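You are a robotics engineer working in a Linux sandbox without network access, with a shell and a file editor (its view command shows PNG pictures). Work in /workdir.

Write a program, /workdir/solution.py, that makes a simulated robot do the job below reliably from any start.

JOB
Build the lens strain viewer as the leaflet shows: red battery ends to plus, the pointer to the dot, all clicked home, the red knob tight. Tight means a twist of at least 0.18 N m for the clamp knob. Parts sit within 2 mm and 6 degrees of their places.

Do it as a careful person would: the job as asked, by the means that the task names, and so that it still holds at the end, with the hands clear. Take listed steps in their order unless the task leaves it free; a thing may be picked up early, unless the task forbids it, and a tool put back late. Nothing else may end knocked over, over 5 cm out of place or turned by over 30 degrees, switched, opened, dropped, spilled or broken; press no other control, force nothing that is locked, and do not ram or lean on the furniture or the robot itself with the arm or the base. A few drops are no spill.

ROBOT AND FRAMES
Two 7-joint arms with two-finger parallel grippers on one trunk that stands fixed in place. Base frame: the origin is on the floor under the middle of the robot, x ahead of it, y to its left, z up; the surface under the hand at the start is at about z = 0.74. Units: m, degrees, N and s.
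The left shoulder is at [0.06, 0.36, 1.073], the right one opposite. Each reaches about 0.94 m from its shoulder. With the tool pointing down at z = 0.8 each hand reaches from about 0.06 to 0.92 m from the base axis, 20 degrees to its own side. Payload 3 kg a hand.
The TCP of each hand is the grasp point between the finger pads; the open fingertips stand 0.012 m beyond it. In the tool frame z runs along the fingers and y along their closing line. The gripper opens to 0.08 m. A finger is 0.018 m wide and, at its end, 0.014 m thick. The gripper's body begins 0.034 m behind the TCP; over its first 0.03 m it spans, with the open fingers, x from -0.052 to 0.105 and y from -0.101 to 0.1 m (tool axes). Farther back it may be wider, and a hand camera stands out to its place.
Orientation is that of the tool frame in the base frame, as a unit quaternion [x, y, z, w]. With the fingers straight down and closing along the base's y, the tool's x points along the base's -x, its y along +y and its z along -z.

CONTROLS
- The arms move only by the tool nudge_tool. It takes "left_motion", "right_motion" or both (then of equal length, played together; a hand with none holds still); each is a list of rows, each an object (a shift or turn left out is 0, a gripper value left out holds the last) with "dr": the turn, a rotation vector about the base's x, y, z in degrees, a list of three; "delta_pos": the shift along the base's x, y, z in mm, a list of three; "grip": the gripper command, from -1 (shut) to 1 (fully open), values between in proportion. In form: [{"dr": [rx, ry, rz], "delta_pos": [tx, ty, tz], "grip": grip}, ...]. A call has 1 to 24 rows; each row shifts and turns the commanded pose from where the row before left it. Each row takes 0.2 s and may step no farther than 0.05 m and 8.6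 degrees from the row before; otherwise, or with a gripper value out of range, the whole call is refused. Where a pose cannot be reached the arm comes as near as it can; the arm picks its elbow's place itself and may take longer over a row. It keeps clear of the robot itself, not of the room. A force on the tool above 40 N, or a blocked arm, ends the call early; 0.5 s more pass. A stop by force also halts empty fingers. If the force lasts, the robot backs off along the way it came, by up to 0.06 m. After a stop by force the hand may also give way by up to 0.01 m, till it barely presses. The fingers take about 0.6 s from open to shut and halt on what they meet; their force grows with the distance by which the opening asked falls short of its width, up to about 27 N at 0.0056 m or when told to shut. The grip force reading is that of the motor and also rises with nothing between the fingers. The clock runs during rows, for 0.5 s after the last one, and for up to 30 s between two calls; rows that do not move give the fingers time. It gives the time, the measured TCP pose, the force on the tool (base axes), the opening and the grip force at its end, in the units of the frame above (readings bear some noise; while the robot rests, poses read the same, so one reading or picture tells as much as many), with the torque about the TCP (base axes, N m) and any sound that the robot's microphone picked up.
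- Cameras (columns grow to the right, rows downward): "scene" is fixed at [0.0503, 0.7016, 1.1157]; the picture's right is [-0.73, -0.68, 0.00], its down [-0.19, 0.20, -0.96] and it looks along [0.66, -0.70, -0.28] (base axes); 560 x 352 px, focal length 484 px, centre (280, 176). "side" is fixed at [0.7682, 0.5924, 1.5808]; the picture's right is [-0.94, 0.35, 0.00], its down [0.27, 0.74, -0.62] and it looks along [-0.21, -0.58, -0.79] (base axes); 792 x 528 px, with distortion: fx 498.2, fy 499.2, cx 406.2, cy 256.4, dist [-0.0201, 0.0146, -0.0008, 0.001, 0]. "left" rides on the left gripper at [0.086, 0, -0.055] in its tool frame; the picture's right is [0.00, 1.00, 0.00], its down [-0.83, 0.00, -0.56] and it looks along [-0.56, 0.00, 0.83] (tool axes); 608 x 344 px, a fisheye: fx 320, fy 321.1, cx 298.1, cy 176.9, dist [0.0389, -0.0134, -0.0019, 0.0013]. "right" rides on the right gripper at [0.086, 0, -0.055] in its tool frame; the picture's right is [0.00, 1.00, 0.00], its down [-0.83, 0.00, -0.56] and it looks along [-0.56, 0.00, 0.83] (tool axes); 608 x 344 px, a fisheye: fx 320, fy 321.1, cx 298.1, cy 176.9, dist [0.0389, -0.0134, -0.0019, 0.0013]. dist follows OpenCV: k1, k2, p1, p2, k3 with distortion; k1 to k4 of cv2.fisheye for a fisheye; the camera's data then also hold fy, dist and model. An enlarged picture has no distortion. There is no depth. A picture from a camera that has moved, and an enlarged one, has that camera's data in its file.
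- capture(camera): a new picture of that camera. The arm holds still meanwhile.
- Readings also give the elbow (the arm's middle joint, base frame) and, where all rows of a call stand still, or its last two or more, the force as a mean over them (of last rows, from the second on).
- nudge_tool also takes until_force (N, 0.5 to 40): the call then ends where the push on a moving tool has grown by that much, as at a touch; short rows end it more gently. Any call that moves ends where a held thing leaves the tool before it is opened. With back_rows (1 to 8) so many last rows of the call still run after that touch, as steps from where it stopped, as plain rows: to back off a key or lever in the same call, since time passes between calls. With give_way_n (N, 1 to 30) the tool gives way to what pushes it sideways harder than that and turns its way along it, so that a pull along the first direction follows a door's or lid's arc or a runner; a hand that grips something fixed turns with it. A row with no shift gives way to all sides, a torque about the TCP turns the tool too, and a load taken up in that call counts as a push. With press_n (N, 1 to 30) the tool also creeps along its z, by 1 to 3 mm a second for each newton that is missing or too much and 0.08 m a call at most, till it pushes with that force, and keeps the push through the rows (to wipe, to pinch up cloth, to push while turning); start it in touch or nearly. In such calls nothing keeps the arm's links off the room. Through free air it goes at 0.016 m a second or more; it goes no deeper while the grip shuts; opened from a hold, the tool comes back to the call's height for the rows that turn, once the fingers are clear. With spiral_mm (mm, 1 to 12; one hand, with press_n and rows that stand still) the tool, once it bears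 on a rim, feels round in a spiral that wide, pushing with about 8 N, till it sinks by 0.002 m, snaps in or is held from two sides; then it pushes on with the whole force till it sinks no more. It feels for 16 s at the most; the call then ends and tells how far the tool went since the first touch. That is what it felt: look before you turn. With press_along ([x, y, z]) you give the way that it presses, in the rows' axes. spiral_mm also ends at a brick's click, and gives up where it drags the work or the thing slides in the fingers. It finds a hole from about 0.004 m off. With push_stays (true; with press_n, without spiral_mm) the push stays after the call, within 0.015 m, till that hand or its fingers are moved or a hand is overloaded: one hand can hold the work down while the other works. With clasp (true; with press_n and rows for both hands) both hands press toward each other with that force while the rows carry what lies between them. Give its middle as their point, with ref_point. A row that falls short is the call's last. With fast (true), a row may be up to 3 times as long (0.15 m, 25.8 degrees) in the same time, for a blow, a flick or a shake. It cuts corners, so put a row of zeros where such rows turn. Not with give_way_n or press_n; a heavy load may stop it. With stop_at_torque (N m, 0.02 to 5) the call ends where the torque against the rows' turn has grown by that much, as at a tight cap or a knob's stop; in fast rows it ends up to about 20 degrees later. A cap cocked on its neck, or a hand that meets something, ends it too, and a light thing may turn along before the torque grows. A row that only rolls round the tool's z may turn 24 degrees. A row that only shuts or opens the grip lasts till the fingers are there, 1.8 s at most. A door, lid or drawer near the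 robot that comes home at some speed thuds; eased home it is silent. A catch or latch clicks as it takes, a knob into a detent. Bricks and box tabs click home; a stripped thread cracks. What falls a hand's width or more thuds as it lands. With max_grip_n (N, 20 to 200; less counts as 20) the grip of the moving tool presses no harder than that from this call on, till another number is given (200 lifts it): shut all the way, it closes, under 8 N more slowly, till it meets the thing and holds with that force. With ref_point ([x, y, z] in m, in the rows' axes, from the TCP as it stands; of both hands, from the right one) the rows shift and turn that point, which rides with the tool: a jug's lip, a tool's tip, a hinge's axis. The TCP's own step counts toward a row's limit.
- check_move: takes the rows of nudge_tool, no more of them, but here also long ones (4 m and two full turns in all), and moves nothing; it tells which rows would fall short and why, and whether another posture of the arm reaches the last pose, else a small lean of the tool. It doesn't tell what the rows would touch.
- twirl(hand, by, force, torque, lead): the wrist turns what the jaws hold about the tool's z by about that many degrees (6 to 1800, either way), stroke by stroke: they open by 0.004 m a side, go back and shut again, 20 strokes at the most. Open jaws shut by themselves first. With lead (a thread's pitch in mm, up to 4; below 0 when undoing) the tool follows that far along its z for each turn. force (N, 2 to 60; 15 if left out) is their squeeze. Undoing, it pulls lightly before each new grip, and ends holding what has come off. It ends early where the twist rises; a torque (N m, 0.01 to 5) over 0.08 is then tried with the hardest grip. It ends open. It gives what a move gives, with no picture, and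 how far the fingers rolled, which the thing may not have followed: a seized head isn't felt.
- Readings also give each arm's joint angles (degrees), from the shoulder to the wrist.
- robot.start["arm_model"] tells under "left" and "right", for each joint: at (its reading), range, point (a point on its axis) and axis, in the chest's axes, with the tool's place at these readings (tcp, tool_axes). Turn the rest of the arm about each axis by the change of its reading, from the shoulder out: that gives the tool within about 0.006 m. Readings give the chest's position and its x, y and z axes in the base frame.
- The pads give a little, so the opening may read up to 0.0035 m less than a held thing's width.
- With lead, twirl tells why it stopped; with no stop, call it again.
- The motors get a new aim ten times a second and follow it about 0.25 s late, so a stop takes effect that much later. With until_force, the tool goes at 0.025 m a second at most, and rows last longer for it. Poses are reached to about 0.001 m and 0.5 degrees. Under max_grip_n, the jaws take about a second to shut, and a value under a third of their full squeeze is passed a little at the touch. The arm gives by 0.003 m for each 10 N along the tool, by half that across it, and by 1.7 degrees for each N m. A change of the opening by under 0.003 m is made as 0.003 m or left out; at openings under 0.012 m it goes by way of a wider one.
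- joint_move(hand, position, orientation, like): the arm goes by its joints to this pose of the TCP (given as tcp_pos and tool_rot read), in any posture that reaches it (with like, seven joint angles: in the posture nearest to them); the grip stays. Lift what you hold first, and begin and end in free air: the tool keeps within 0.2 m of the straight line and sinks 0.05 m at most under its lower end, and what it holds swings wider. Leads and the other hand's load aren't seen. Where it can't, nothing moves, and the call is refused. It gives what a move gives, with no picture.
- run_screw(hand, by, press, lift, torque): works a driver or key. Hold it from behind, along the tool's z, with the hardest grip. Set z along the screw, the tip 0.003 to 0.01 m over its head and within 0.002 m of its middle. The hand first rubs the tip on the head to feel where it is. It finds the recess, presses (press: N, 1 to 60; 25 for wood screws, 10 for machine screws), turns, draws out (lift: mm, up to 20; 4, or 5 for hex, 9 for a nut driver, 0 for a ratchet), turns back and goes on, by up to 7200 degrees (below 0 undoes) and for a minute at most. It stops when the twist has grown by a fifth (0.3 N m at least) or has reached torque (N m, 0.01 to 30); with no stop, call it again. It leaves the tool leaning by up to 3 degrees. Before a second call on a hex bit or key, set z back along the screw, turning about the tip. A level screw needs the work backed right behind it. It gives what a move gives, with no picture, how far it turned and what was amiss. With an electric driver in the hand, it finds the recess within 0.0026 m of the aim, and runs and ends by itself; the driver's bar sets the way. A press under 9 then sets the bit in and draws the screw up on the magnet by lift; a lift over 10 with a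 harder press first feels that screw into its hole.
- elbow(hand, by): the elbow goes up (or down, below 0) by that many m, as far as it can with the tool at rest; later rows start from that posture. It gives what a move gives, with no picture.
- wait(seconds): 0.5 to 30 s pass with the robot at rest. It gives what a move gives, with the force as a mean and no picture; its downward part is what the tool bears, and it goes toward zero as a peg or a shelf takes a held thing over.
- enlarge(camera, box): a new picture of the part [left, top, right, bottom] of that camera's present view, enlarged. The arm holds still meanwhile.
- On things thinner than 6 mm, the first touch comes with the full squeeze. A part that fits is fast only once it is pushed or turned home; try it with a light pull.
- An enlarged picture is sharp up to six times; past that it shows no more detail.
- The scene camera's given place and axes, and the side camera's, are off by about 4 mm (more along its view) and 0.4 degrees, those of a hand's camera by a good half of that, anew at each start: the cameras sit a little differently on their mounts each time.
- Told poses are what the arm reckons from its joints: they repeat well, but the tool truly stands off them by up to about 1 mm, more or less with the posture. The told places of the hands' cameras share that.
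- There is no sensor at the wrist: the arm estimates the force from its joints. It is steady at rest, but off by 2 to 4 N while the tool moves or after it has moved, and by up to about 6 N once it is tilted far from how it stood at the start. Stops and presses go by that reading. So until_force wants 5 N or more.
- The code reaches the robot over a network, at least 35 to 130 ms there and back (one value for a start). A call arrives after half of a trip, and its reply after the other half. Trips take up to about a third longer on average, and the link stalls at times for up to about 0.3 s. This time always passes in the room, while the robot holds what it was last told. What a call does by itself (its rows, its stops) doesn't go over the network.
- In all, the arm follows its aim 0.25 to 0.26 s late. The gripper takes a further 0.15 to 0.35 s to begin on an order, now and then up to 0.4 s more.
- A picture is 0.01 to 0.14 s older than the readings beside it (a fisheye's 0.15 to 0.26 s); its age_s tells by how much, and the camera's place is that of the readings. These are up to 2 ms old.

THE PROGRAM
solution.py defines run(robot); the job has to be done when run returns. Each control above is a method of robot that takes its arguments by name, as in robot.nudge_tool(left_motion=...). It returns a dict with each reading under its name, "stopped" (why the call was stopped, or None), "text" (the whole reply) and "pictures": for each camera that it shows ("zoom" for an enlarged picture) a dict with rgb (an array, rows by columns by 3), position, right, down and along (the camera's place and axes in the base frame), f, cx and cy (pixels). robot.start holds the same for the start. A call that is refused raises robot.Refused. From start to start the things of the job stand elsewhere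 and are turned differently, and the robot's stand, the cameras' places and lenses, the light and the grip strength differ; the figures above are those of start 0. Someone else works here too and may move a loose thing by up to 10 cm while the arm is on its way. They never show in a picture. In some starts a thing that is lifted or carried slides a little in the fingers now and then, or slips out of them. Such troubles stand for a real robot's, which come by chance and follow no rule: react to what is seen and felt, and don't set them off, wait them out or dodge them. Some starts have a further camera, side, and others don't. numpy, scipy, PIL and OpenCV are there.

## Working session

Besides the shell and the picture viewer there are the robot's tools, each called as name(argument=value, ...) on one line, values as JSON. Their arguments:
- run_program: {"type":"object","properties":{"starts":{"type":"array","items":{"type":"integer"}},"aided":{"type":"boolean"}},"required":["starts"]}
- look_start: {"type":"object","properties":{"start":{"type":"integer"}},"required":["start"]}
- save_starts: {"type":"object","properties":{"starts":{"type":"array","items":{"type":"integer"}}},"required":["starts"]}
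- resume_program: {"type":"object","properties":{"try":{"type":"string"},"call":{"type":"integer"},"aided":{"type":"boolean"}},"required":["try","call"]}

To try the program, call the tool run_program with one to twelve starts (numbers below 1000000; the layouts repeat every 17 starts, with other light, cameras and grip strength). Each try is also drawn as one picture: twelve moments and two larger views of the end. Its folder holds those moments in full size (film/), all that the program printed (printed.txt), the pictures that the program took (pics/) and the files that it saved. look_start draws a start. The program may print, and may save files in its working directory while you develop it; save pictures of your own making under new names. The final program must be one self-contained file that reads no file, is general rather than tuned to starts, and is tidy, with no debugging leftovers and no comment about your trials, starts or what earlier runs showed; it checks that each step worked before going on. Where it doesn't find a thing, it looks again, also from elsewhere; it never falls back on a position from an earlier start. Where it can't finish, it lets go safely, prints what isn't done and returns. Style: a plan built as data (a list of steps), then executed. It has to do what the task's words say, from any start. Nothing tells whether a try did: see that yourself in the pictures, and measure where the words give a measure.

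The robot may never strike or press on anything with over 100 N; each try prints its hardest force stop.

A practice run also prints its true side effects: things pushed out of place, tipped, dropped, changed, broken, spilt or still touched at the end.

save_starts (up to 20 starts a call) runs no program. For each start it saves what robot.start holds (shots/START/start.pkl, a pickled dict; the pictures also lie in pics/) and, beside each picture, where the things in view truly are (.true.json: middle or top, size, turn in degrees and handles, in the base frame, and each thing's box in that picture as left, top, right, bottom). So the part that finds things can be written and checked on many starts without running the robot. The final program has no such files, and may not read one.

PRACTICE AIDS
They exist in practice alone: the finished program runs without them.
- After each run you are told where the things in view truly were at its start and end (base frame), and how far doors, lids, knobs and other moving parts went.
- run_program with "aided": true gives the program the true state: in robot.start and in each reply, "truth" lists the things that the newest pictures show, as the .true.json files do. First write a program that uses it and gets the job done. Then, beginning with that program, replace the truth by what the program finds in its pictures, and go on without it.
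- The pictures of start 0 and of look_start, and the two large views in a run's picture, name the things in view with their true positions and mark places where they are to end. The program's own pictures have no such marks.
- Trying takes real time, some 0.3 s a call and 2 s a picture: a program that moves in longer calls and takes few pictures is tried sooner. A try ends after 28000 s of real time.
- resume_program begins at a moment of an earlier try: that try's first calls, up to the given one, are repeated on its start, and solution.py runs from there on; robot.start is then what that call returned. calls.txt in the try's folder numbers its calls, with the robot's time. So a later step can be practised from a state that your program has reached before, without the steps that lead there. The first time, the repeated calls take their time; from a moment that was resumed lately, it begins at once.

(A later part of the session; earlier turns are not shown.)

```bash
cd /workdir && wc -l src/*.py dev/*.py && ls runs | tail -5
```

```text
   254 src/a_geom.py
    68 src/b_models.py
    33 src/c_hand.py
   198 src/d_vision.py
    66 src/e_kinds.py
   230 src/f_find.py
   172 src/g_arm.py
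    79 src/h_room.py
   136 src/i_grip.py
    56 dev/arm0.py
    55 dev/ba.py
    58 dev/base.py
    40 dev/col.py
     6 dev/d1.py
    33 dev/dims.py
    37 dev/ft.py
    18 dev/he.py
    24 dev/hfit.py
    12 dev/hfit2.py
    18 dev/hooks.py
    61 dev/lib.py
    16 dev/mont.py
     6 dev/off.py
    40 dev/pfit.py
    40 dev/pfit2.py
    31 dev/pl.py
     9 dev/r.py
    35 dev/rig.py
    23 dev/t1.py
    38 dev/t2.py
    13 dev/t3.py
   116 dev/t4.py
    22 dev/tools.py
    41 dev/tune.py
  2084 total
016_start15
017_start15
018_start15
019_start15
020_start15
```

```bash
cd /workdir && cat src/a_geom.py src/b_models.py src/c_hand.py
```

```text
"""Builds the lens strain viewer with two arms and their hand cameras.

Lengths are in mm and angles in degrees. A pose is a 4 x 4 matrix in the base frame.
"""
from collections import namedtuple
from dataclasses import dataclass
from itertools import product

import cv2
import numpy as np
from scipy.optimize import least_squares
from scipy.spatial import KDTree
from scipy.spatial.transform import Rotation

X, Y, Z = np.eye(3)


# ---------------------------------------------------------------- poses

def unit(v):
    v = np.asarray(v, float)
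    return v / (np.linalg.norm(v, axis=-1, keepdims=True) + 1e-12)


def pose(place=(0, 0, 0), axes=None):
    T = np.eye(4)
    T[:3, 3] = place
    if axes is not None:
        T[:3, :3] = axes
    return T


def shift(x=0.0, y=0.0, z=0.0):
    return pose((x, y, z))


def turn(axis, degrees):
    return pose(axes=Rotation.from_rotvec(unit(axis) * np.radians(degrees)).as_matrix())


def twist(v):
    """The pose for a shift v[:3] and a rotation vector v[3:6] in degrees."""
    return pose(v[:3], Rotation.from_rotvec(v[3:6], degrees=True).as_matrix())


def untwist(T):
    return np.r_[T[:3, 3], Rotation.from_matrix(T[:3, :3]).as_rotvec(degrees=True)]


def inverse(T):
    return pose(-T[:3, :3].T @ T[:3, 3], T[:3, :3].T)


def apply(T, points):
    return np.asarray(points, float) @ T[:3, :3].T + T[:3, 3]


def frame(place, z, x=X):
    """The pose with the given z axis whose x axis lies nearest to x."""
    z = unit(z)
    x = np.asarray(x, float) - z * (z @ x)
    x = unit(x if np.linalg.norm(x) > 1e-6 else np.cross(z, Y if abs(z[1]) < 0.9 else X))
    return pose(place, np.c_[x, np.cross(z, x), z])


def angle(a, b):
    return np.degrees(np.arccos(np.clip(unit(a) @ unit(b), -1, 1)))


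def heading(v):
    return np.degrees(np.arctan2(v[1], v[0]))


def wrap(degrees, period=360):
    return (degrees + period / 2) % period - period / 2


def apart(A, B):
    """The distance and the angle between two poses."""
    d = untwist(inverse(A) @ B)
    return np.linalg.norm(d[:3]), np.linalg.norm(d[3:])


def blend(A, B, share):
    """The pose that share of the way from A to B."""
    axes = twist(untwist(inverse(A) @ B) * share)[:3, :3]
    return pose(A[:3, 3] + share * (B[:3, 3] - A[:3, 3]), A[:3, :3] @ axes)


# ---------------------------------------------------------------- shapes

class Solid:
    """A profile of (radius, z) points swept round an axis, or round a rectangle with the half sides `core`.

    The profile runs from the underside outward and up. `lines` numbers the points whose rings show
    as edges from any side; other rings count only where they bound the outline.
    """
    RIM = 16.0

    def __init__(self, profile, core=(0, 0), at=None, lines=(), outline=True, colour=None):
        self.profile, self.core = np.array(profile, float), np.array(core, float)
        self.at = np.eye(4) if at is None else at
        self.lines, self.outline, self.colour = lines, outline, colour
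        self.back = inverse(self.at)
        self.grid = max(0.2, np.ptp(self.profile, axis=0).max() / 300)
        filled = self.profile.copy()
        filled[filled[:, 0] == 0, 0] = -self.core.min() - self.RIM - 1
        self.low = np.array([-self.core.min() - 1, filled[:, 1].min() - self.RIM])
        self.high = filled.max(0) + self.RIM
        inside = np.zeros(np.ceil((self.high - self.low) / self.grid).astype(int)[::-1] + 1, np.uint8)
        cv2.fillPoly(inside, [np.round((filled - self.low) / self.grid).astype(np.int32)], 1)
        depth = cv2.distanceTransform(inside, cv2.DIST_L2, cv2.DIST_MASK_PRECISE)
        away = cv2.distanceTransform(1 - inside, cv2.DIST_L2, cv2.DIST_MASK_PRECISE)
        self.table = (away - np.maximum(depth - 1, 0)) * self.grid

    def distance(self, points):
        p = apply(self.back, points)
        u, v = np.abs(p[..., 0]) - self.core[0], np.abs(p[..., 1]) - self.core[1]
        r = np.hypot(np.maximum(u, 0), np.maximum(v, 0)) + np.minimum(np.maximum(u, v), 0)
        r0, z0 = np.minimum(r, self.high[0]), np.clip(p[..., 2], self.low[1], self.high[1])
        near = self.table[((z0 - self.low[1]) / self.grid + 0.5).astype(int),
                          ((r0 - self.low[0]) / self.grid + 0.5).astype(int)]
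        return near + np.hypot(r - r0, p[..., 2] - z0)

    def ring(self, r, z, step):
        """Points round the solid at a profile point, with their outward directions."""
        count = 4 * max(1, int(round(np.pi * r / 2 / step)))
        a = (np.arange(count) + 0.5) * 2 * np.pi / count
        out = np.c_[np.cos(a), np.sin(a)]
        base, outs = [np.sign(out) * self.core], [out]
        for k in (0, 1):
            n = int(round(2 * self.core[k] / step))
            along = ((np.arange(n) + 0.5) / max(n, 1) * 2 - 1) * self.core[k]
            for side in (-1, 1):
                base.append(np.outer(along, np.eye(2)[k]) + side * self.core[1 - k] * np.eye(2)[1 - k])
                outs.append(np.tile(side * np.eye(2)[1 - k], (n, 1)))
        out = np.concatenate(outs)
        return np.c_[np.concatenate(base) + r * out, np.full(len(out), z)], np.c_[out, np.zeros(len(out))]

    def surface(self, step):
        points = [self.profile[-1:]]
        for a, b in zip(self.profile[:-1], self.profile[1:]):
            points.append(np.linspace(a, b, int(np.ceil(np.linalg.norm(b - a) / step)), endpoint=False))
        return apply(self.at, np.concatenate([self.ring(r, z, step)[0] for r, z in np.concatenate(points)]))

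    def pieces(self):
        """Point sets whose convex hulls together cover the solid."""
        rising = [(a, b) for a, b in zip(self.profile[:-1], self.profile[1:]) if b[1] - a[1] > 0.5]
        a = (np.arange(20) + 0.5) * np.pi / 10
        out = np.c_[np.cos(a), np.sin(a)]
        rings = [[np.c_[np.sign(out) * self.core + r * out, np.full(20, z)] for r, z in ends] for ends in rising]
        return [apply(self.at, np.concatenate(pair)) for pair in rings]

    def edges(self, eye, step):
        """Points and directions of the edges that would show to an eye if nothing were in the way."""
        eye = apply(self.back, eye)
        run = np.diff(self.profile, axis=0)
        normal = unit(np.c_[run[:, 1], -run[:, 0]])
        points, ways = [np.zeros((0, 3))], [np.zeros((0, 3))]
        for k, (r, z) in enumerate(self.profile[1:-1], 1):
            convex = run[k - 1, 0] * run[k, 1] > run[k - 1, 1] * run[k, 0]
            if k not in self.lines and not (convex and self.outline):
                continue
            p, out = self.ring(r, z, step)
            front = [((eye - p) * (n[0] * out + n[1] * Z)).sum(1) > 0 for n in normal[k - 1:k + 1]]
            keep = front[0] | front[1] if k in self.lines else front[0] != front[1]
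            points.append(p[keep])
            ways.append(np.cross(Z, out[keep]))
        corners = {(a * self.core[0], b * self.core[1]) for a in (-1, 1) for b in (-1, 1)}
        for (r, z), d, n in zip(self.profile, run, normal):
            count = int(np.linalg.norm(d) / step + 0.3)
            if n[0] < 0.2 or count == 0 or not self.outline:
                continue
            for corner in map(np.array, corners):
                e = eye[:2] - corner
                cosine = (r - n[1] * (eye[2] - z) / n[0]) / (np.linalg.norm(e) + 1e-9)
                for side in (-1, 1) if abs(cosine) < 1 else ():
                    a = np.arctan2(e[1], e[0]) + side * np.arccos(cosine)
                    out = np.array([np.cos(a), np.sin(a)])
                    if (out * corner >= 0).all():
                        way = np.r_[d[0] * out, d[1]]
                        points.append(np.r_[corner + r * out, z] + np.outer((np.arange(count) + 0.5) / count, way))
                        ways.append(np.tile(unit(way), (count, 1)))
        return apply(self.at, np.concatenate(points)), np.concatenate(ways) @ self.at[:3, :3].T


def block(half_x, half_y, low, high, at=None, round_by=0.2, **more):
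    return Solid([(0, low), (round_by, low), (round_by, high), (0, high)],
                 (half_x - round_by, half_y - round_by), at, **more)


class Shape:
    """Solids, less the hollows `cuts`, with the closed outlines `marks` drawn on them."""

    def __init__(self, solids, cuts=(), marks=(), step=1.5):
        self.solids, self.cuts, self.step = solids, cuts, step
        self.points = np.concatenate([s.surface(2 * step) for s in solids])
        self.middle = (self.points.min(0) + self.points.max(0)) / 2
        self.reach = np.linalg.norm(self.points - self.middle, axis=1).max()
        self.pieces = [(s.colour, piece) for s in solids for piece in s.pieces()]
        points, ways = [np.zeros((0, 3))], [np.zeros((0, 3))]
        for corners in marks:
            for a, b in zip(corners, np.roll(corners, -1, 0)):
                count = max(1, int(np.linalg.norm(b - a) / min(step, 1.5)))
                points.append(a + np.outer((np.arange(count) + 0.5) / count, b - a))
                ways.append(np.tile(unit(b - a), (count, 1)))
        self.marks = np.concatenate(points), np.concatenate(ways)

    def distance(self, points):
        d = np.min([s.distance(points) for s in self.solids], 0)
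        for cut in self.cuts:
            d = np.maximum(d, -cut.distance(points))
        return d

    def edges(self, eye):
        found = [s.edges(eye, self.step) for s in self.solids] + [self.marks]
        return np.concatenate([f[0] for f in found]), np.concatenate([f[1] for f in found])


def clearance(points, bodies, limit=50.0):
    """How far each point is from the nearest of the (shape, pose) bodies, up to the limit."""
    d = np.full(points.shape[:-1], float(limit))
    for shape, T in bodies:
        near = ((points - apply(T, shape.middle)) ** 2).sum(-1) < (shape.reach + limit) ** 2
        if near.any():
            d[near] = np.minimum(d[near], shape.distance(apply(inverse(T), points[near])))
    return d


def in_sight(points, eye, bodies, margin=-0.25):
    """Which points no body hides from the eye."""
    steps = np.r_[0.6, 1.2, 2, 3, 4.5, np.arange(6, 36, 2.0), np.arange(36, 180, 5.0)]
    steps = steps[steps < np.linalg.norm(eye - points, axis=1).min(initial=999) - 40]
    rays = points[:, None] + steps[:, None] * unit(eye - points)[:, None]
    return clearance(rays, bodies, 5).min(1, initial=5) > margin


def mark(corners, x, y, z):
    return np.c_[np.array(corners, float), np.zeros(len(corners))] + (x, y, z)


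def bar(half_x, half_y):
    return [(-half_x, -half_y), (half_x, -half_y), (half_x, half_y), (-half_x, half_y)]


def cross(arm, half):
    quarter = np.array([(arm, -half), (arm, half), (half, half)])
    return np.concatenate([quarter @ turn(Z, a)[:2, :2].T for a in (0, 90, 180, 270)])


def disc(radius):
    a = np.linspace(0, 2 * np.pi, 16, endpoint=False)
    return radius * np.c_[np.cos(a), np.sin(a)]



# ---------------------------------------------------------------- what stands on the table

TABLE_HEIGHT = 740.0


def housing_shape():
    """The housing, with its origin in the middle of the top face."""
    body = Solid([(0, -38), (7, -38), (8.4, -34.7), (8.4, -1.3), (7.1, 0), (0, 0)], (60.6, 81.6), colour="white")
    socket = Solid([(0, 0), (19.1, 0), (19.1, 6.7), (18.1, 7.7), (0, 7.7)], at=shift(31), lines=(1,), colour="dark")
    shaft = block(2.25, 3, 0, 8.8, shift(33, -66), outline=False)
    clips = [block(10.3, half, -23, top, shift(-37, y), outline=False, colour="dark")
             for y, half, top in ((0, 3, -5), (-47.5, 3, -9), (-9.5, 3, -9), (9.5, 3, -9), (47.5, 3, -9))]
    marks = [mark(disc(2), 14, -66, 0), mark(bar(6.15, 6.15), 31, 68, -1.3), mark(bar(24.9, 54.2), -37, 0, -1.3)]
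    for x, z in ((-3, 0), (-19.5, -22.9), (-54.5, -22.9)):
        marks += [mark(cross(4.5, 0.8), x, y, z) for y in (-45.15, 12.2)]
        marks += [mark(bar(0.8, 3.5), x, y, z) for y in (45.15, -12.2)]
    cuts = [block(25.2, 54.5, -23, 20, shift(-37)), block(6.4, 6.4, -20, 20, shift(31, 68))]
    return Shape([body, socket, shaft, *clips], cuts, marks, step=2.5)


def board_shape(fixtures):
    """A parts board, with its origin in the middle of the top face."""
    return Shape([block(125, 125, -12, 0)] + [block(dx, dy, 0, top, shift(x, y)) for x, y, dx, dy, top in fixtures], step=4)


HOUSING = housing_shape()
CRADLES = [(-92.2 + x, y, dx, 2.9, top) for y in (-13.8, 24.1, 61.2, 99.1)
           for x, dx, top in ((-9.2, 1.8, 12.6), (0, 9, 4.4), (9.2, 1.8, 12.6))]
LEFT_BOARD = board_shape([(70, -80, 16, 16, 18), (76, 4.5, 26.5, 4, 7), (76, 89.2, 16, 4, 7), *CRADLES])
RIGHT_BOARD = board_shape([(-85, 85, 10, 14, 8), (74.7, 82.5, 2.4, 2.4, 8)])
LEAFLET = Shape([block(3, 214, -3, 300, shift(2) @ turn(Y, 27), colour="print"),
                 block(60, 205, 0, 130, shift(134), colour="print")], step=8)


# ---------------------------------------------------------------- the parts, with z up as they sit when built in

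def lathe(colour, *profile, **more):
    return Solid(profile, colour=colour, **more)


BATTERY = Shape([lathe("blue", (0, -25), (6.5, -25), (7, -24.5), (7, 10.5), (0, 10.5), lines=(3,)),
                 lathe("red", (0, 10.5), (7, 10.5), (7, 23.3), (6.5, 23.8), (0, 23.8)),
                 lathe(None, (0, 23.8), (2.3, 23.8), (2.3, 25), (0, 25), outline=False)], step=1)
COVER = Shape([block(59, 28, 3.3, 6.3, round_by=3, colour="dark"),
               Solid([(0, 0), (0.3, 0), (1.8, 1.5), (1.8, 3.3), (0, 3.3)], (52.7, 23.1), colour="dark"),
               block(17.3, 4.1, 6.3, 17.3, round_by=1.5, colour="dark")], step=2)
DIMMER = Shape([lathe("dark", (0, 0), (11.2, 0), (12, 0.8), (12, 15), (11, 16), (0, 16))], step=1)
LAMP = Shape([lathe("green", (0, 0), (12.5, 0), (13, 0.5), (13, 11.9), (11.7, 13.2), (0, 13.2)),
              lathe("yellow", (0, 13.2), (7, 13.2), (6.2, 14.5), (0, 14.5), lines=(1,))], step=1)
PINS = Shape([lathe(None, (0, -7.8), (0.6, -7.8), (1.4, -6.3), (1.4, 0), (0, 0), at=shift(y=y)) for y in (-6, 6)], step=0.6)
CUP = Shape([lathe("white", (0, 24), (19.7, 24), (19.7, 1.2), (20.9, 0), (23, 0), (23, 26.6), (21.6, 28), (0, 28))], step=1.3)
TEAL = Shape([lathe("teal", (0, 7.5), (18, 7.5), (19, 9), (23.6, 9), (23.6, 1), (24.6, 0), (27.5, 0), (27.5, 12.5),
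                    (18.8, 12.5), (18.8, 10.8), (0, 10.8), lines=(2, 9))], step=1.5)
COLUMN = Shape([block(6, 6, 0, 15.7, colour="white"), block(8, 8, 15.7, 90.6, colour="white"),
                block(12, 12, 90.6, 96.2, colour="white"), block(5, 5, 96.2, 119, colour="white"),
                lathe(None, (0, 119), (2.85, 119), (2.85, 134), (1.9, 135), (0, 135))], step=1.5)
ARM = Shape([lathe("dark", (21.5, 5), (21.5, 0), (27.8, 0), (27.8, 10.2), (21.5, 10.2), (21.5, 5), at=shift(68)),
             block(13.5, 12.6, 0, 23.6, round_by=4.7, colour="dark"),
             block(18, 12.5, 0, 10.2, shift(26), colour="dark")],
            [block(5.3, 5.3, -5, 30)], [mark(bar(5.3, 5.3), 0, 0, 23.6)], step=2)
CLAMP = Shape([lathe("red", (3.3, 5), (3.3, 0), (8.8, 0), (8.8, 5.1), (14, 5.1), (14, 15.2), (3.3, 15.2), (3.3, 5),
                     lines=(1, 6))], step=1)
YELLOW = Shape([lathe("yellow", (0, 2.8), (17.9, 2.8), (17.9, 0), (19.5, 0), (21.1, 1.6), (21.1, 8), (26, 8), (26, 19),
                      (19, 19), (17.9, 17.9), (17.9, 6), (0, 6))], step=1.5)
EYEPIECE = Shape([lathe("dark", (0, 11), (13.9, 11), (13.9, 0), (16.3, 0), (17.4, 1.1), (17.4, 7), (21, 7), (21, 18.6),
                        (24, 28), (21, 28), (17, 18.8), (14, 18.8), (14, 16), (0, 16), lines=(1, 12))], step=1.3)


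# ---------------------------------------------------------------- the hand, in its tool frame

LENS = frame((86, 0, -55), (-0.5624, 0, 0.8269), Y)
FINGER = Shape([block(9, 7.25, -6, 12, shift(y=7.25), round_by=1),
                block(10, 4, -11, 11, shift(0, 16, -14) @ turn(X, 30)),
                block(11, 7.5, -35, -22, shift(y=18.5))])
PALM = Shape([block(20, 104, -158, -34, round_by=5),
              block(13, 18, -82, -43, shift(-40)),
              block(13, 15, -25, 1, LENS @ turn(Z, 90)),
              block(32, 6, -6, 6, shift(52, 0, -82) @ turn(Y, -22)),
              Solid([(0, -290), (46, -290), (46, -105), (0, -105)])], step=4)


def fingers(tool, gap):
    return [(FINGER, tool @ turn(Z, a) @ shift(y=gap / 2)) for a in (0, 180)]


def finger_points(gap):
    one = FINGER.points + gap / 2 * Y
    return np.r_[one, one * (1, -1, 1)]


def upright(place, yaw=0.0, pitch=0.0):
    """A tool pose with the fingers down; a pitch above 0 raises the camera's side."""
    return shift(*place) @ turn(Z, yaw) @ turn(Y, 180 + pitch)


def looking_at(point, distance, yaw, pitch):
    """The tool pose that puts a point on the camera's axis."""
    return upright(point - apply(upright((0, 0, 0), yaw, pitch) @ LENS, (0, 0, distance)), yaw, pitch)
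```

```bash
cd /workdir && cat src/d_vision.py src/e_kinds.py
```

```text
# ---------------------------------------------------------------- pictures

class View:
    """An enlarged picture, which has no distortion, with the pose of its camera."""

    def __init__(self, picture):
        u, _, vt = np.linalg.svd(np.c_[picture["right"], picture["down"], picture["along"]])
        self.T = pose(np.array(picture["position"]) * 1000, u @ vt)
        self.rgb = np.asarray(picture["rgb"])
        self.f, self.centre = picture["f"], np.array([picture["cx"], picture["cy"]]) - 0.5
        self.blurred, self.maps = {}, None
        self.tool, self.hand, self.cast = None, [], None

    @property
    def eye(self):
        return self.T[:3, 3]

    def project(self, points):
        p = (np.asarray(points, float) - self.eye) @ self.T[:3, :3]
        return self.centre + self.f * p[..., :2] / np.maximum(p[..., 2:], 1.0)

    def rays(self, pixels):
        p = (np.asarray(pixels, float) - self.centre) / self.f
        return unit(np.concatenate([p, np.ones_like(p[..., :1])], -1) @ self.T[:3, :3].T)

    def on_level(self, pixels, z):
        ray = self.rays(pixels)
        return self.eye + ray * (z - self.eye[2]) / np.minimum(ray[..., 2:], -0.05)

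    def scale(self, points):
        """Pixels per mm at these points."""
        return self.f / np.maximum((np.asarray(points, float) - self.eye) @ self.T[:3, 2], 1.0)

    def holds(self, pixels, margin=3):
        return ((pixels > margin) & (pixels < np.array(self.rgb.shape[1::-1]) - 1 - margin)).all(-1)

    def sample(self, pixels, blur=1.0):
        """Log colours at a two-dimensional array of pixels."""
        level = max(0, int(round(2 * np.log2(blur / 0.7))))
        if level not in self.blurred:
            smooth = cv2.GaussianBlur(self.rgb.astype(np.float32), (0, 0), 0.7 * 2 ** (level / 2))
            self.blurred[level] = np.log(smooth + 25)
        pixels = pixels.astype(np.float32)
        return cv2.remap(self.blurred[level], pixels[..., 0], pixels[..., 1], cv2.INTER_LINEAR,
                         borderMode=cv2.BORDER_REPLICATE)

    def colours(self):
        if self.maps is None:
            self.maps = colour_maps(self.rgb, self.cast)
            hidden = cv2.dilate(self.cover(self.hand), np.ones((21, 21), np.uint8))
            self.maps["seen"] = 1 - hidden.astype(np.float32)
        return self.maps

    def cover(self, bodies, colours=None):
        """The pixels on which the bodies, or their pieces of these colours, fall."""
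        mask = np.zeros(self.rgb.shape[:2], np.uint8)
        for shape, T in bodies:
            for colour, piece in shape.pieces:
                points = apply(T, piece)
                points = points[(points - self.eye) @ self.T[:3, 2] > 10]
                if len(points) and (colours is None or colour in colours):
                    cv2.fillConvexPoly(mask, cv2.convexHull(self.project(points).round().astype(np.int32)), 1)
        return mask

    def read(self, picture, points):
        """A map's values where a two-dimensional array of points falls; 0 outside the picture."""
        pixels = self.project(points).astype(np.float32)
        return cv2.remap(picture, pixels[..., 0], pixels[..., 1], cv2.INTER_LINEAR)


def ramp(value, none, full):
    return np.clip((value - none) / (full - none), 0, 1)


def tints(rgb):
    """Red over green, blue over green and brightness, as logarithms."""
    r, g, b = cv2.split(np.log(cv2.GaussianBlur(rgb.astype(np.float32), (0, 0), 1) + 4))
    return r - g, b - g, (r + g + b) / 3


def table_tint(rgb):
    """How a camera renders the green table, from a picture that shows much of it."""
    tint = np.stack(tints(rgb)[:2], -1).reshape(-1, 2)
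    tint = tint[(tint[:, 0] < 0.07) & (tint[:, 1] < 0.02) & (tint.sum(1) < -0.08)]
    for reach in (0.15, 0.06, 0.03):
        tint = tint[np.linalg.norm(tint - np.median(tint, 0), axis=1) < reach]
    return np.median(tint, 0)


def colour_maps(rgb, cast):
    """For each colour of the job, how well each pixel agrees with it, from 0 to 1."""
    red, blue, light = tints(rgb)
    red, blue = red - cast[0], blue - cast[1]
    glare = ramp(light, 5.35, 5.45)
    table = ramp(np.hypot(red - 0.01, blue + 0.01), 0.11, 0.06) * (1 - glare)
    wood = ramp(red - blue, 0.26, 0.36) * ramp(np.abs(red + 0.7 * blue - 0.13), 0.2, 0.12) * ramp(blue, -0.65, -0.5)
    sums = [cv2.GaussianBlur(cv2.resize(m, None, fx=0.125, fy=0.125, interpolation=cv2.INTER_AREA), (0, 0), 9)
            for m in (table * light + wood * (light - 0.25), table + wood)]
    ground = (sums[0] + 0.05 * (sums[0].sum() + 5) / (sums[1].sum() + 1)) / (sums[1] + 0.05)
    light = light - cv2.resize(ground, light.shape[::-1])
    grey = ramp(red, -0.12, -0.04) * ramp(blue, 0.36, 0.26) * ramp(red + blue, 0, 0.08)
    grey = (1 - table) * ramp(red - blue, 0.36, 0.26) * np.maximum(grey, glare)
    black = ramp(light + 0.3 * table, -0.35, -0.65) * ramp(np.hypot(red - 0.2, blue + 0.05), 0.42, 0.32)
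    pale = np.maximum(ramp(light - 2.5 * (blue - red + 0.1), -0.15, 0.1), glare)
    return {"table": table * (1 - black), "wood": wood * ramp(light, -0.5, -0.2), "grey": grey,
            "white": grey * pale, "dark": np.maximum(black, grey * (1 - pale)),
            "blue": ramp(blue, 0.25, 0.4) * ramp(blue - red, 0.2, 0.4),
            "red": ramp(red, 0.5, 0.7) * ramp(red + blue, 0.1, 0.35),
            "yellow": ramp(red + blue, -0.12, -0.25) * ramp(red, -0.02, 0.08) * ramp(blue, -0.25, -0.35),
            "green": ramp(red + blue, -0.15, -0.3) * ramp(red, 0.08, -0.02) * ramp(blue - 0.15 * red, -0.1, -0.18),
            "teal": ramp(red, -0.1, -0.25) * ramp(blue - 0.15 * red, -0.18, -0.1) * ramp(blue + 0.2 * red, 0.3, 0.2)}


def visible_edges(view, shape, T, others=()):
    """The points and directions, in the shape's frame, of the edges that the view should show."""
    points, ways = shape.edges(apply(inverse(T), view.eye))
    world = apply(T, points)
    keep = view.holds(view.project(world))
    keep[keep] = in_sight(world[keep], view.eye, [(shape, T), *others])
    if view.hand:
        keep[keep] = in_sight(world[keep], view.eye, view.hand, 0.5)
    return points[keep], ways[keep]


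def match_edges(view, T, points, ways, width):
    """Seeks each edge point within `width` mm across its edge.

    Gives the pixels found, the unit directions across the edges and a weight for each, 0 where none shows.
    """
    if len(points) == 0:
        return np.zeros((0, 2)), np.zeros((0, 2)), np.zeros(0)
    world = apply(T, points)
    pixels, scale = view.project(world), view.scale(world)
    along = unit(view.project(apply(T, points + 0.1 * ways)) - pixels)
    across = along[:, ::-1] * (1, -1)
    pitch = max(0.5, width * np.median(scale) / 10)
    count = int(np.ceil(max(width * np.median(scale), 1.5) / pitch)) + 2
    offsets = np.arange(-count, count + 1) * pitch
    line = pixels[:, None] + offsets[:, None] * across[:, None]
    spread = np.maximum(0.3 * scale, 1)[:, None, None] * along[:, None]
    colours = sum(view.sample(line + k * spread, 0.7 * pitch) for k in (-1, 0, 1)) / 3
    slope = np.linalg.norm(colours[:, 2:] - colours[:, :-2], axis=2) / (2 * pitch) * max(1.5, pitch)
    before, middle, after = slope[:, :-2], slope[:, 1:-1], slope[:, 2:]
    peaks = np.where((middle >= before) & (middle > after), middle, 0)
    best = (np.sqrt(peaks) * np.exp(-0.5 * (offsets[2:-2] / offsets[-3]) ** 2)).argmax(1)
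    a, b, c, strength = (m[np.arange(len(best)), best] for m in (before, middle, after, peaks))
    offset = offsets[2:-2][best] + pitch * np.clip(0.5 * (a - c) / np.minimum(a - 2 * b + c, -1e-6), -0.5, 0.5)
    return pixels + offset[:, None] * across, across, np.clip((strength - 0.02) / 0.06, 0, 1)


Match = namedtuple("Match", "T share surplus")  # the share of the expected edges found; their length less the missing


def fit(shape, start, views, widths=(3, 1.5, 0.8, 0.4), leeway=(20, 20, 20, 30, 30, 30), axes=None, others=(),
        riding=None):
    """Moves a shape from `start` onto its edges in the views.

    `leeway` tells how far the pose may be off, along and about `axes` (else the base's). With `riding`,
    one pose for each view, the shape's pose is meant relative to these.
    """
    axes = np.eye(3) if axes is None else axes[:3, :3]
    riding = riding or [np.eye(4)] * len(views)
    stiffness = 1 / np.array(leeway, float) ** 2
    state, share = np.zeros(6), 0.0

    def placed(v):
        return pose(start[:3, 3] + axes @ v[:3], twist(np.r_[0, 0, 0, axes @ v[3:]])[:3, :3] @ start[:3, :3])

    grain = np.median([1 / view.scale(apply(base @ start, shape.middle)) for view, base in zip(views, riding)])
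    for width in np.maximum(widths, 2.5 * grain):
        T = placed(state)
        edges = [visible_edges(view, shape, base @ T, others) for view, base in zip(views, riding)]
        if sum(len(points) for points, _ in edges) < 12:
            return Match(T, 0.0, 0.0)
        for _ in range(2):
            T = placed(state)
            found = [match_edges(view, base @ T, *e, width) for view, base, e in zip(views, riding, edges)]
            weight = np.concatenate([f[2] for f in found])

            def misses(v):
                parts = []
                for view, base, (points, _), (pixels, across, _) in zip(views, riding, edges, found):
                    world = apply(base @ placed(v), points)
                    parts.append(((view.project(world) - pixels) * across).sum(1) / view.scale(world))
                return np.concatenate(parts)

            miss = misses(state)
            slopes = np.stack([(misses(state + 0.01 * e) - miss) / 0.01 for e in np.eye(6)], 1)
            step = np.zeros(6)
            for spread in (0.6, 0.4, 0.25, 0.25):
                w = weight / (1 + ((miss + slopes @ step) / (spread * width)) ** 2) ** 2 / max(width, 0.7) ** 2
                step = -np.linalg.solve(slopes.T @ (slopes * w[:, None]) + np.diag(stiffness),
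                                        slopes.T @ (w * miss) + stiffness * state)
            state = state + step
            share = np.mean(np.minimum(2 * weight, 1) * (np.abs(miss + slopes @ step) < max(0.45, 0.35 * width)))
    return Match(placed(state), share, (2 * share - 1) * len(miss) * shape.step)



# ---------------------------------------------------------------- what is known of each part beforehand

def facings(count):
    """Poses whose z axes cover the sphere, the upright ones first, each with a level y axis."""
    k = np.arange(count) + 0.5
    tilts, yaws = np.degrees(np.arccos(1 - 2 * k / count)), 137.508 * k
    return [np.eye(4), turn(Y, 180)] + [turn(Z, yaw) @ turn(Y, tilt) for yaw, tilt in zip(yaws, tilts)]


def spun(period, leans, step=8):
    """Poses of a flat or long thing, at any heading."""
    return [turn(Z, yaw) @ lean for lean in leans for yaw in np.arange(0, period, step)]


# The fingers close across a part's z axis, or `endwise` along it, on a point that lies `depth` beyond the TCP.
# A grasp with a price under 20 may build the part in; the others serve only to move it.
Grasp = namedtuple("Grasp", "point width depth price endwise", defaults=[False])


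def grasps(width, depth, prices):
    """Grasps on the axis, at the heights for which prices are given."""
    return [Grasp((0, 0, height), width, depth, price) for height, price in prices.items()]


@dataclass
class Kind:
    name: str
    shape: Shape
    poses: list            # how it may lie, for the search in the pictures
    grasps: list
    spin: float = 15       # the turn about z from one closing line to the next
    period: float = 0      # the turn about z after which it fits its seat again; 0 for any
    rests: tuple = (0, 90)  # the tilts of z at which it can be set down, best first
    hollows: tuple = ()    # (x, z, radius) of openings, through which anything may show

    @property
    def round(self):
        return self.spin < 90

    @property
    def colours(self):
        return {solid.colour for solid in self.shape.solids} - {None}


ANY_WAY = facings(150)
FLAT = [np.eye(4), turn(X, 20), turn(X, -20), turn(Y, 12), turn(Y, -12), turn(X, 180)]
KINDS = {kind.name: kind for kind in (
    Kind("battery", BATTERY, spun(180, [turn(Y, tilt) for tilt in (90, 72, 108, 55, 125)]) + [np.eye(4)],
         grasps(14, 7.5, {0: 0, 4: 8, -4: 8, 10: 20, -10: 20, 17: 28, -17: 28})
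         + [Grasp((0, y, 0), 50, 7.5, 35 + abs(y), True) for y in (0, -3, 3, -6, 6)], rests=(90,)),
    Kind("cover", COVER, spun(180, FLAT, 6),
         [Grasp((x, 0, 13.5), 8, 6, abs(x)) for x in (0, -12, 12)], 180, 180, (0,)),
    Kind("dimmer knob", DIMMER, ANY_WAY, grasps(24, 6, {9: 0, 12: 8, 6: 20}), period=360),
    Kind("lamp", LAMP, ANY_WAY, grasps(26, 6, {8: 0, 10.5: 8, 4.5: 20}), period=180),
    Kind("diffuser cup", CUP, ANY_WAY, grasps(46, 6, {16: 0, 21: 8, 9: 20})),
    Kind("teal ring", TEAL, ANY_WAY, grasps(55, 6, {8: 0, 10.5: 8, 4: 20}), hollows=((0, 13, 20), (0, 0, 21))),
    Kind("column", COLUMN, spun(360, [turn(Y, 88)], 5),
         grasps(10, 6, {107: 0}) + grasps(16, 6, {70: 15}), 90, 90, (90,)),
    Kind("filter arm", ARM, spun(360, FLAT[:3] + FLAT[5:]), grasps(25.2, 6, {17: 0}), 180, 360, (0,),
         ((68, 0, 22), (68, 10, 22))),
    Kind("clamp knob", CLAMP, ANY_WAY, grasps(28, 6, {10: 0, 12.5: 8, 7.5: 20})),
    Kind("yellow ring", YELLOW, ANY_WAY, grasps(52, 6, {15.5: 0, 17: 8, 11: 20}), hollows=((0, 19, 18), (0, 0, 18))),
    Kind("eyepiece", EYEPIECE, ANY_WAY, grasps(48, 3, {27.5: 0}) + grasps(44, 6, {14: 20}),
         hollows=((0, 19, 15), (0, 0, 14))))}
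```

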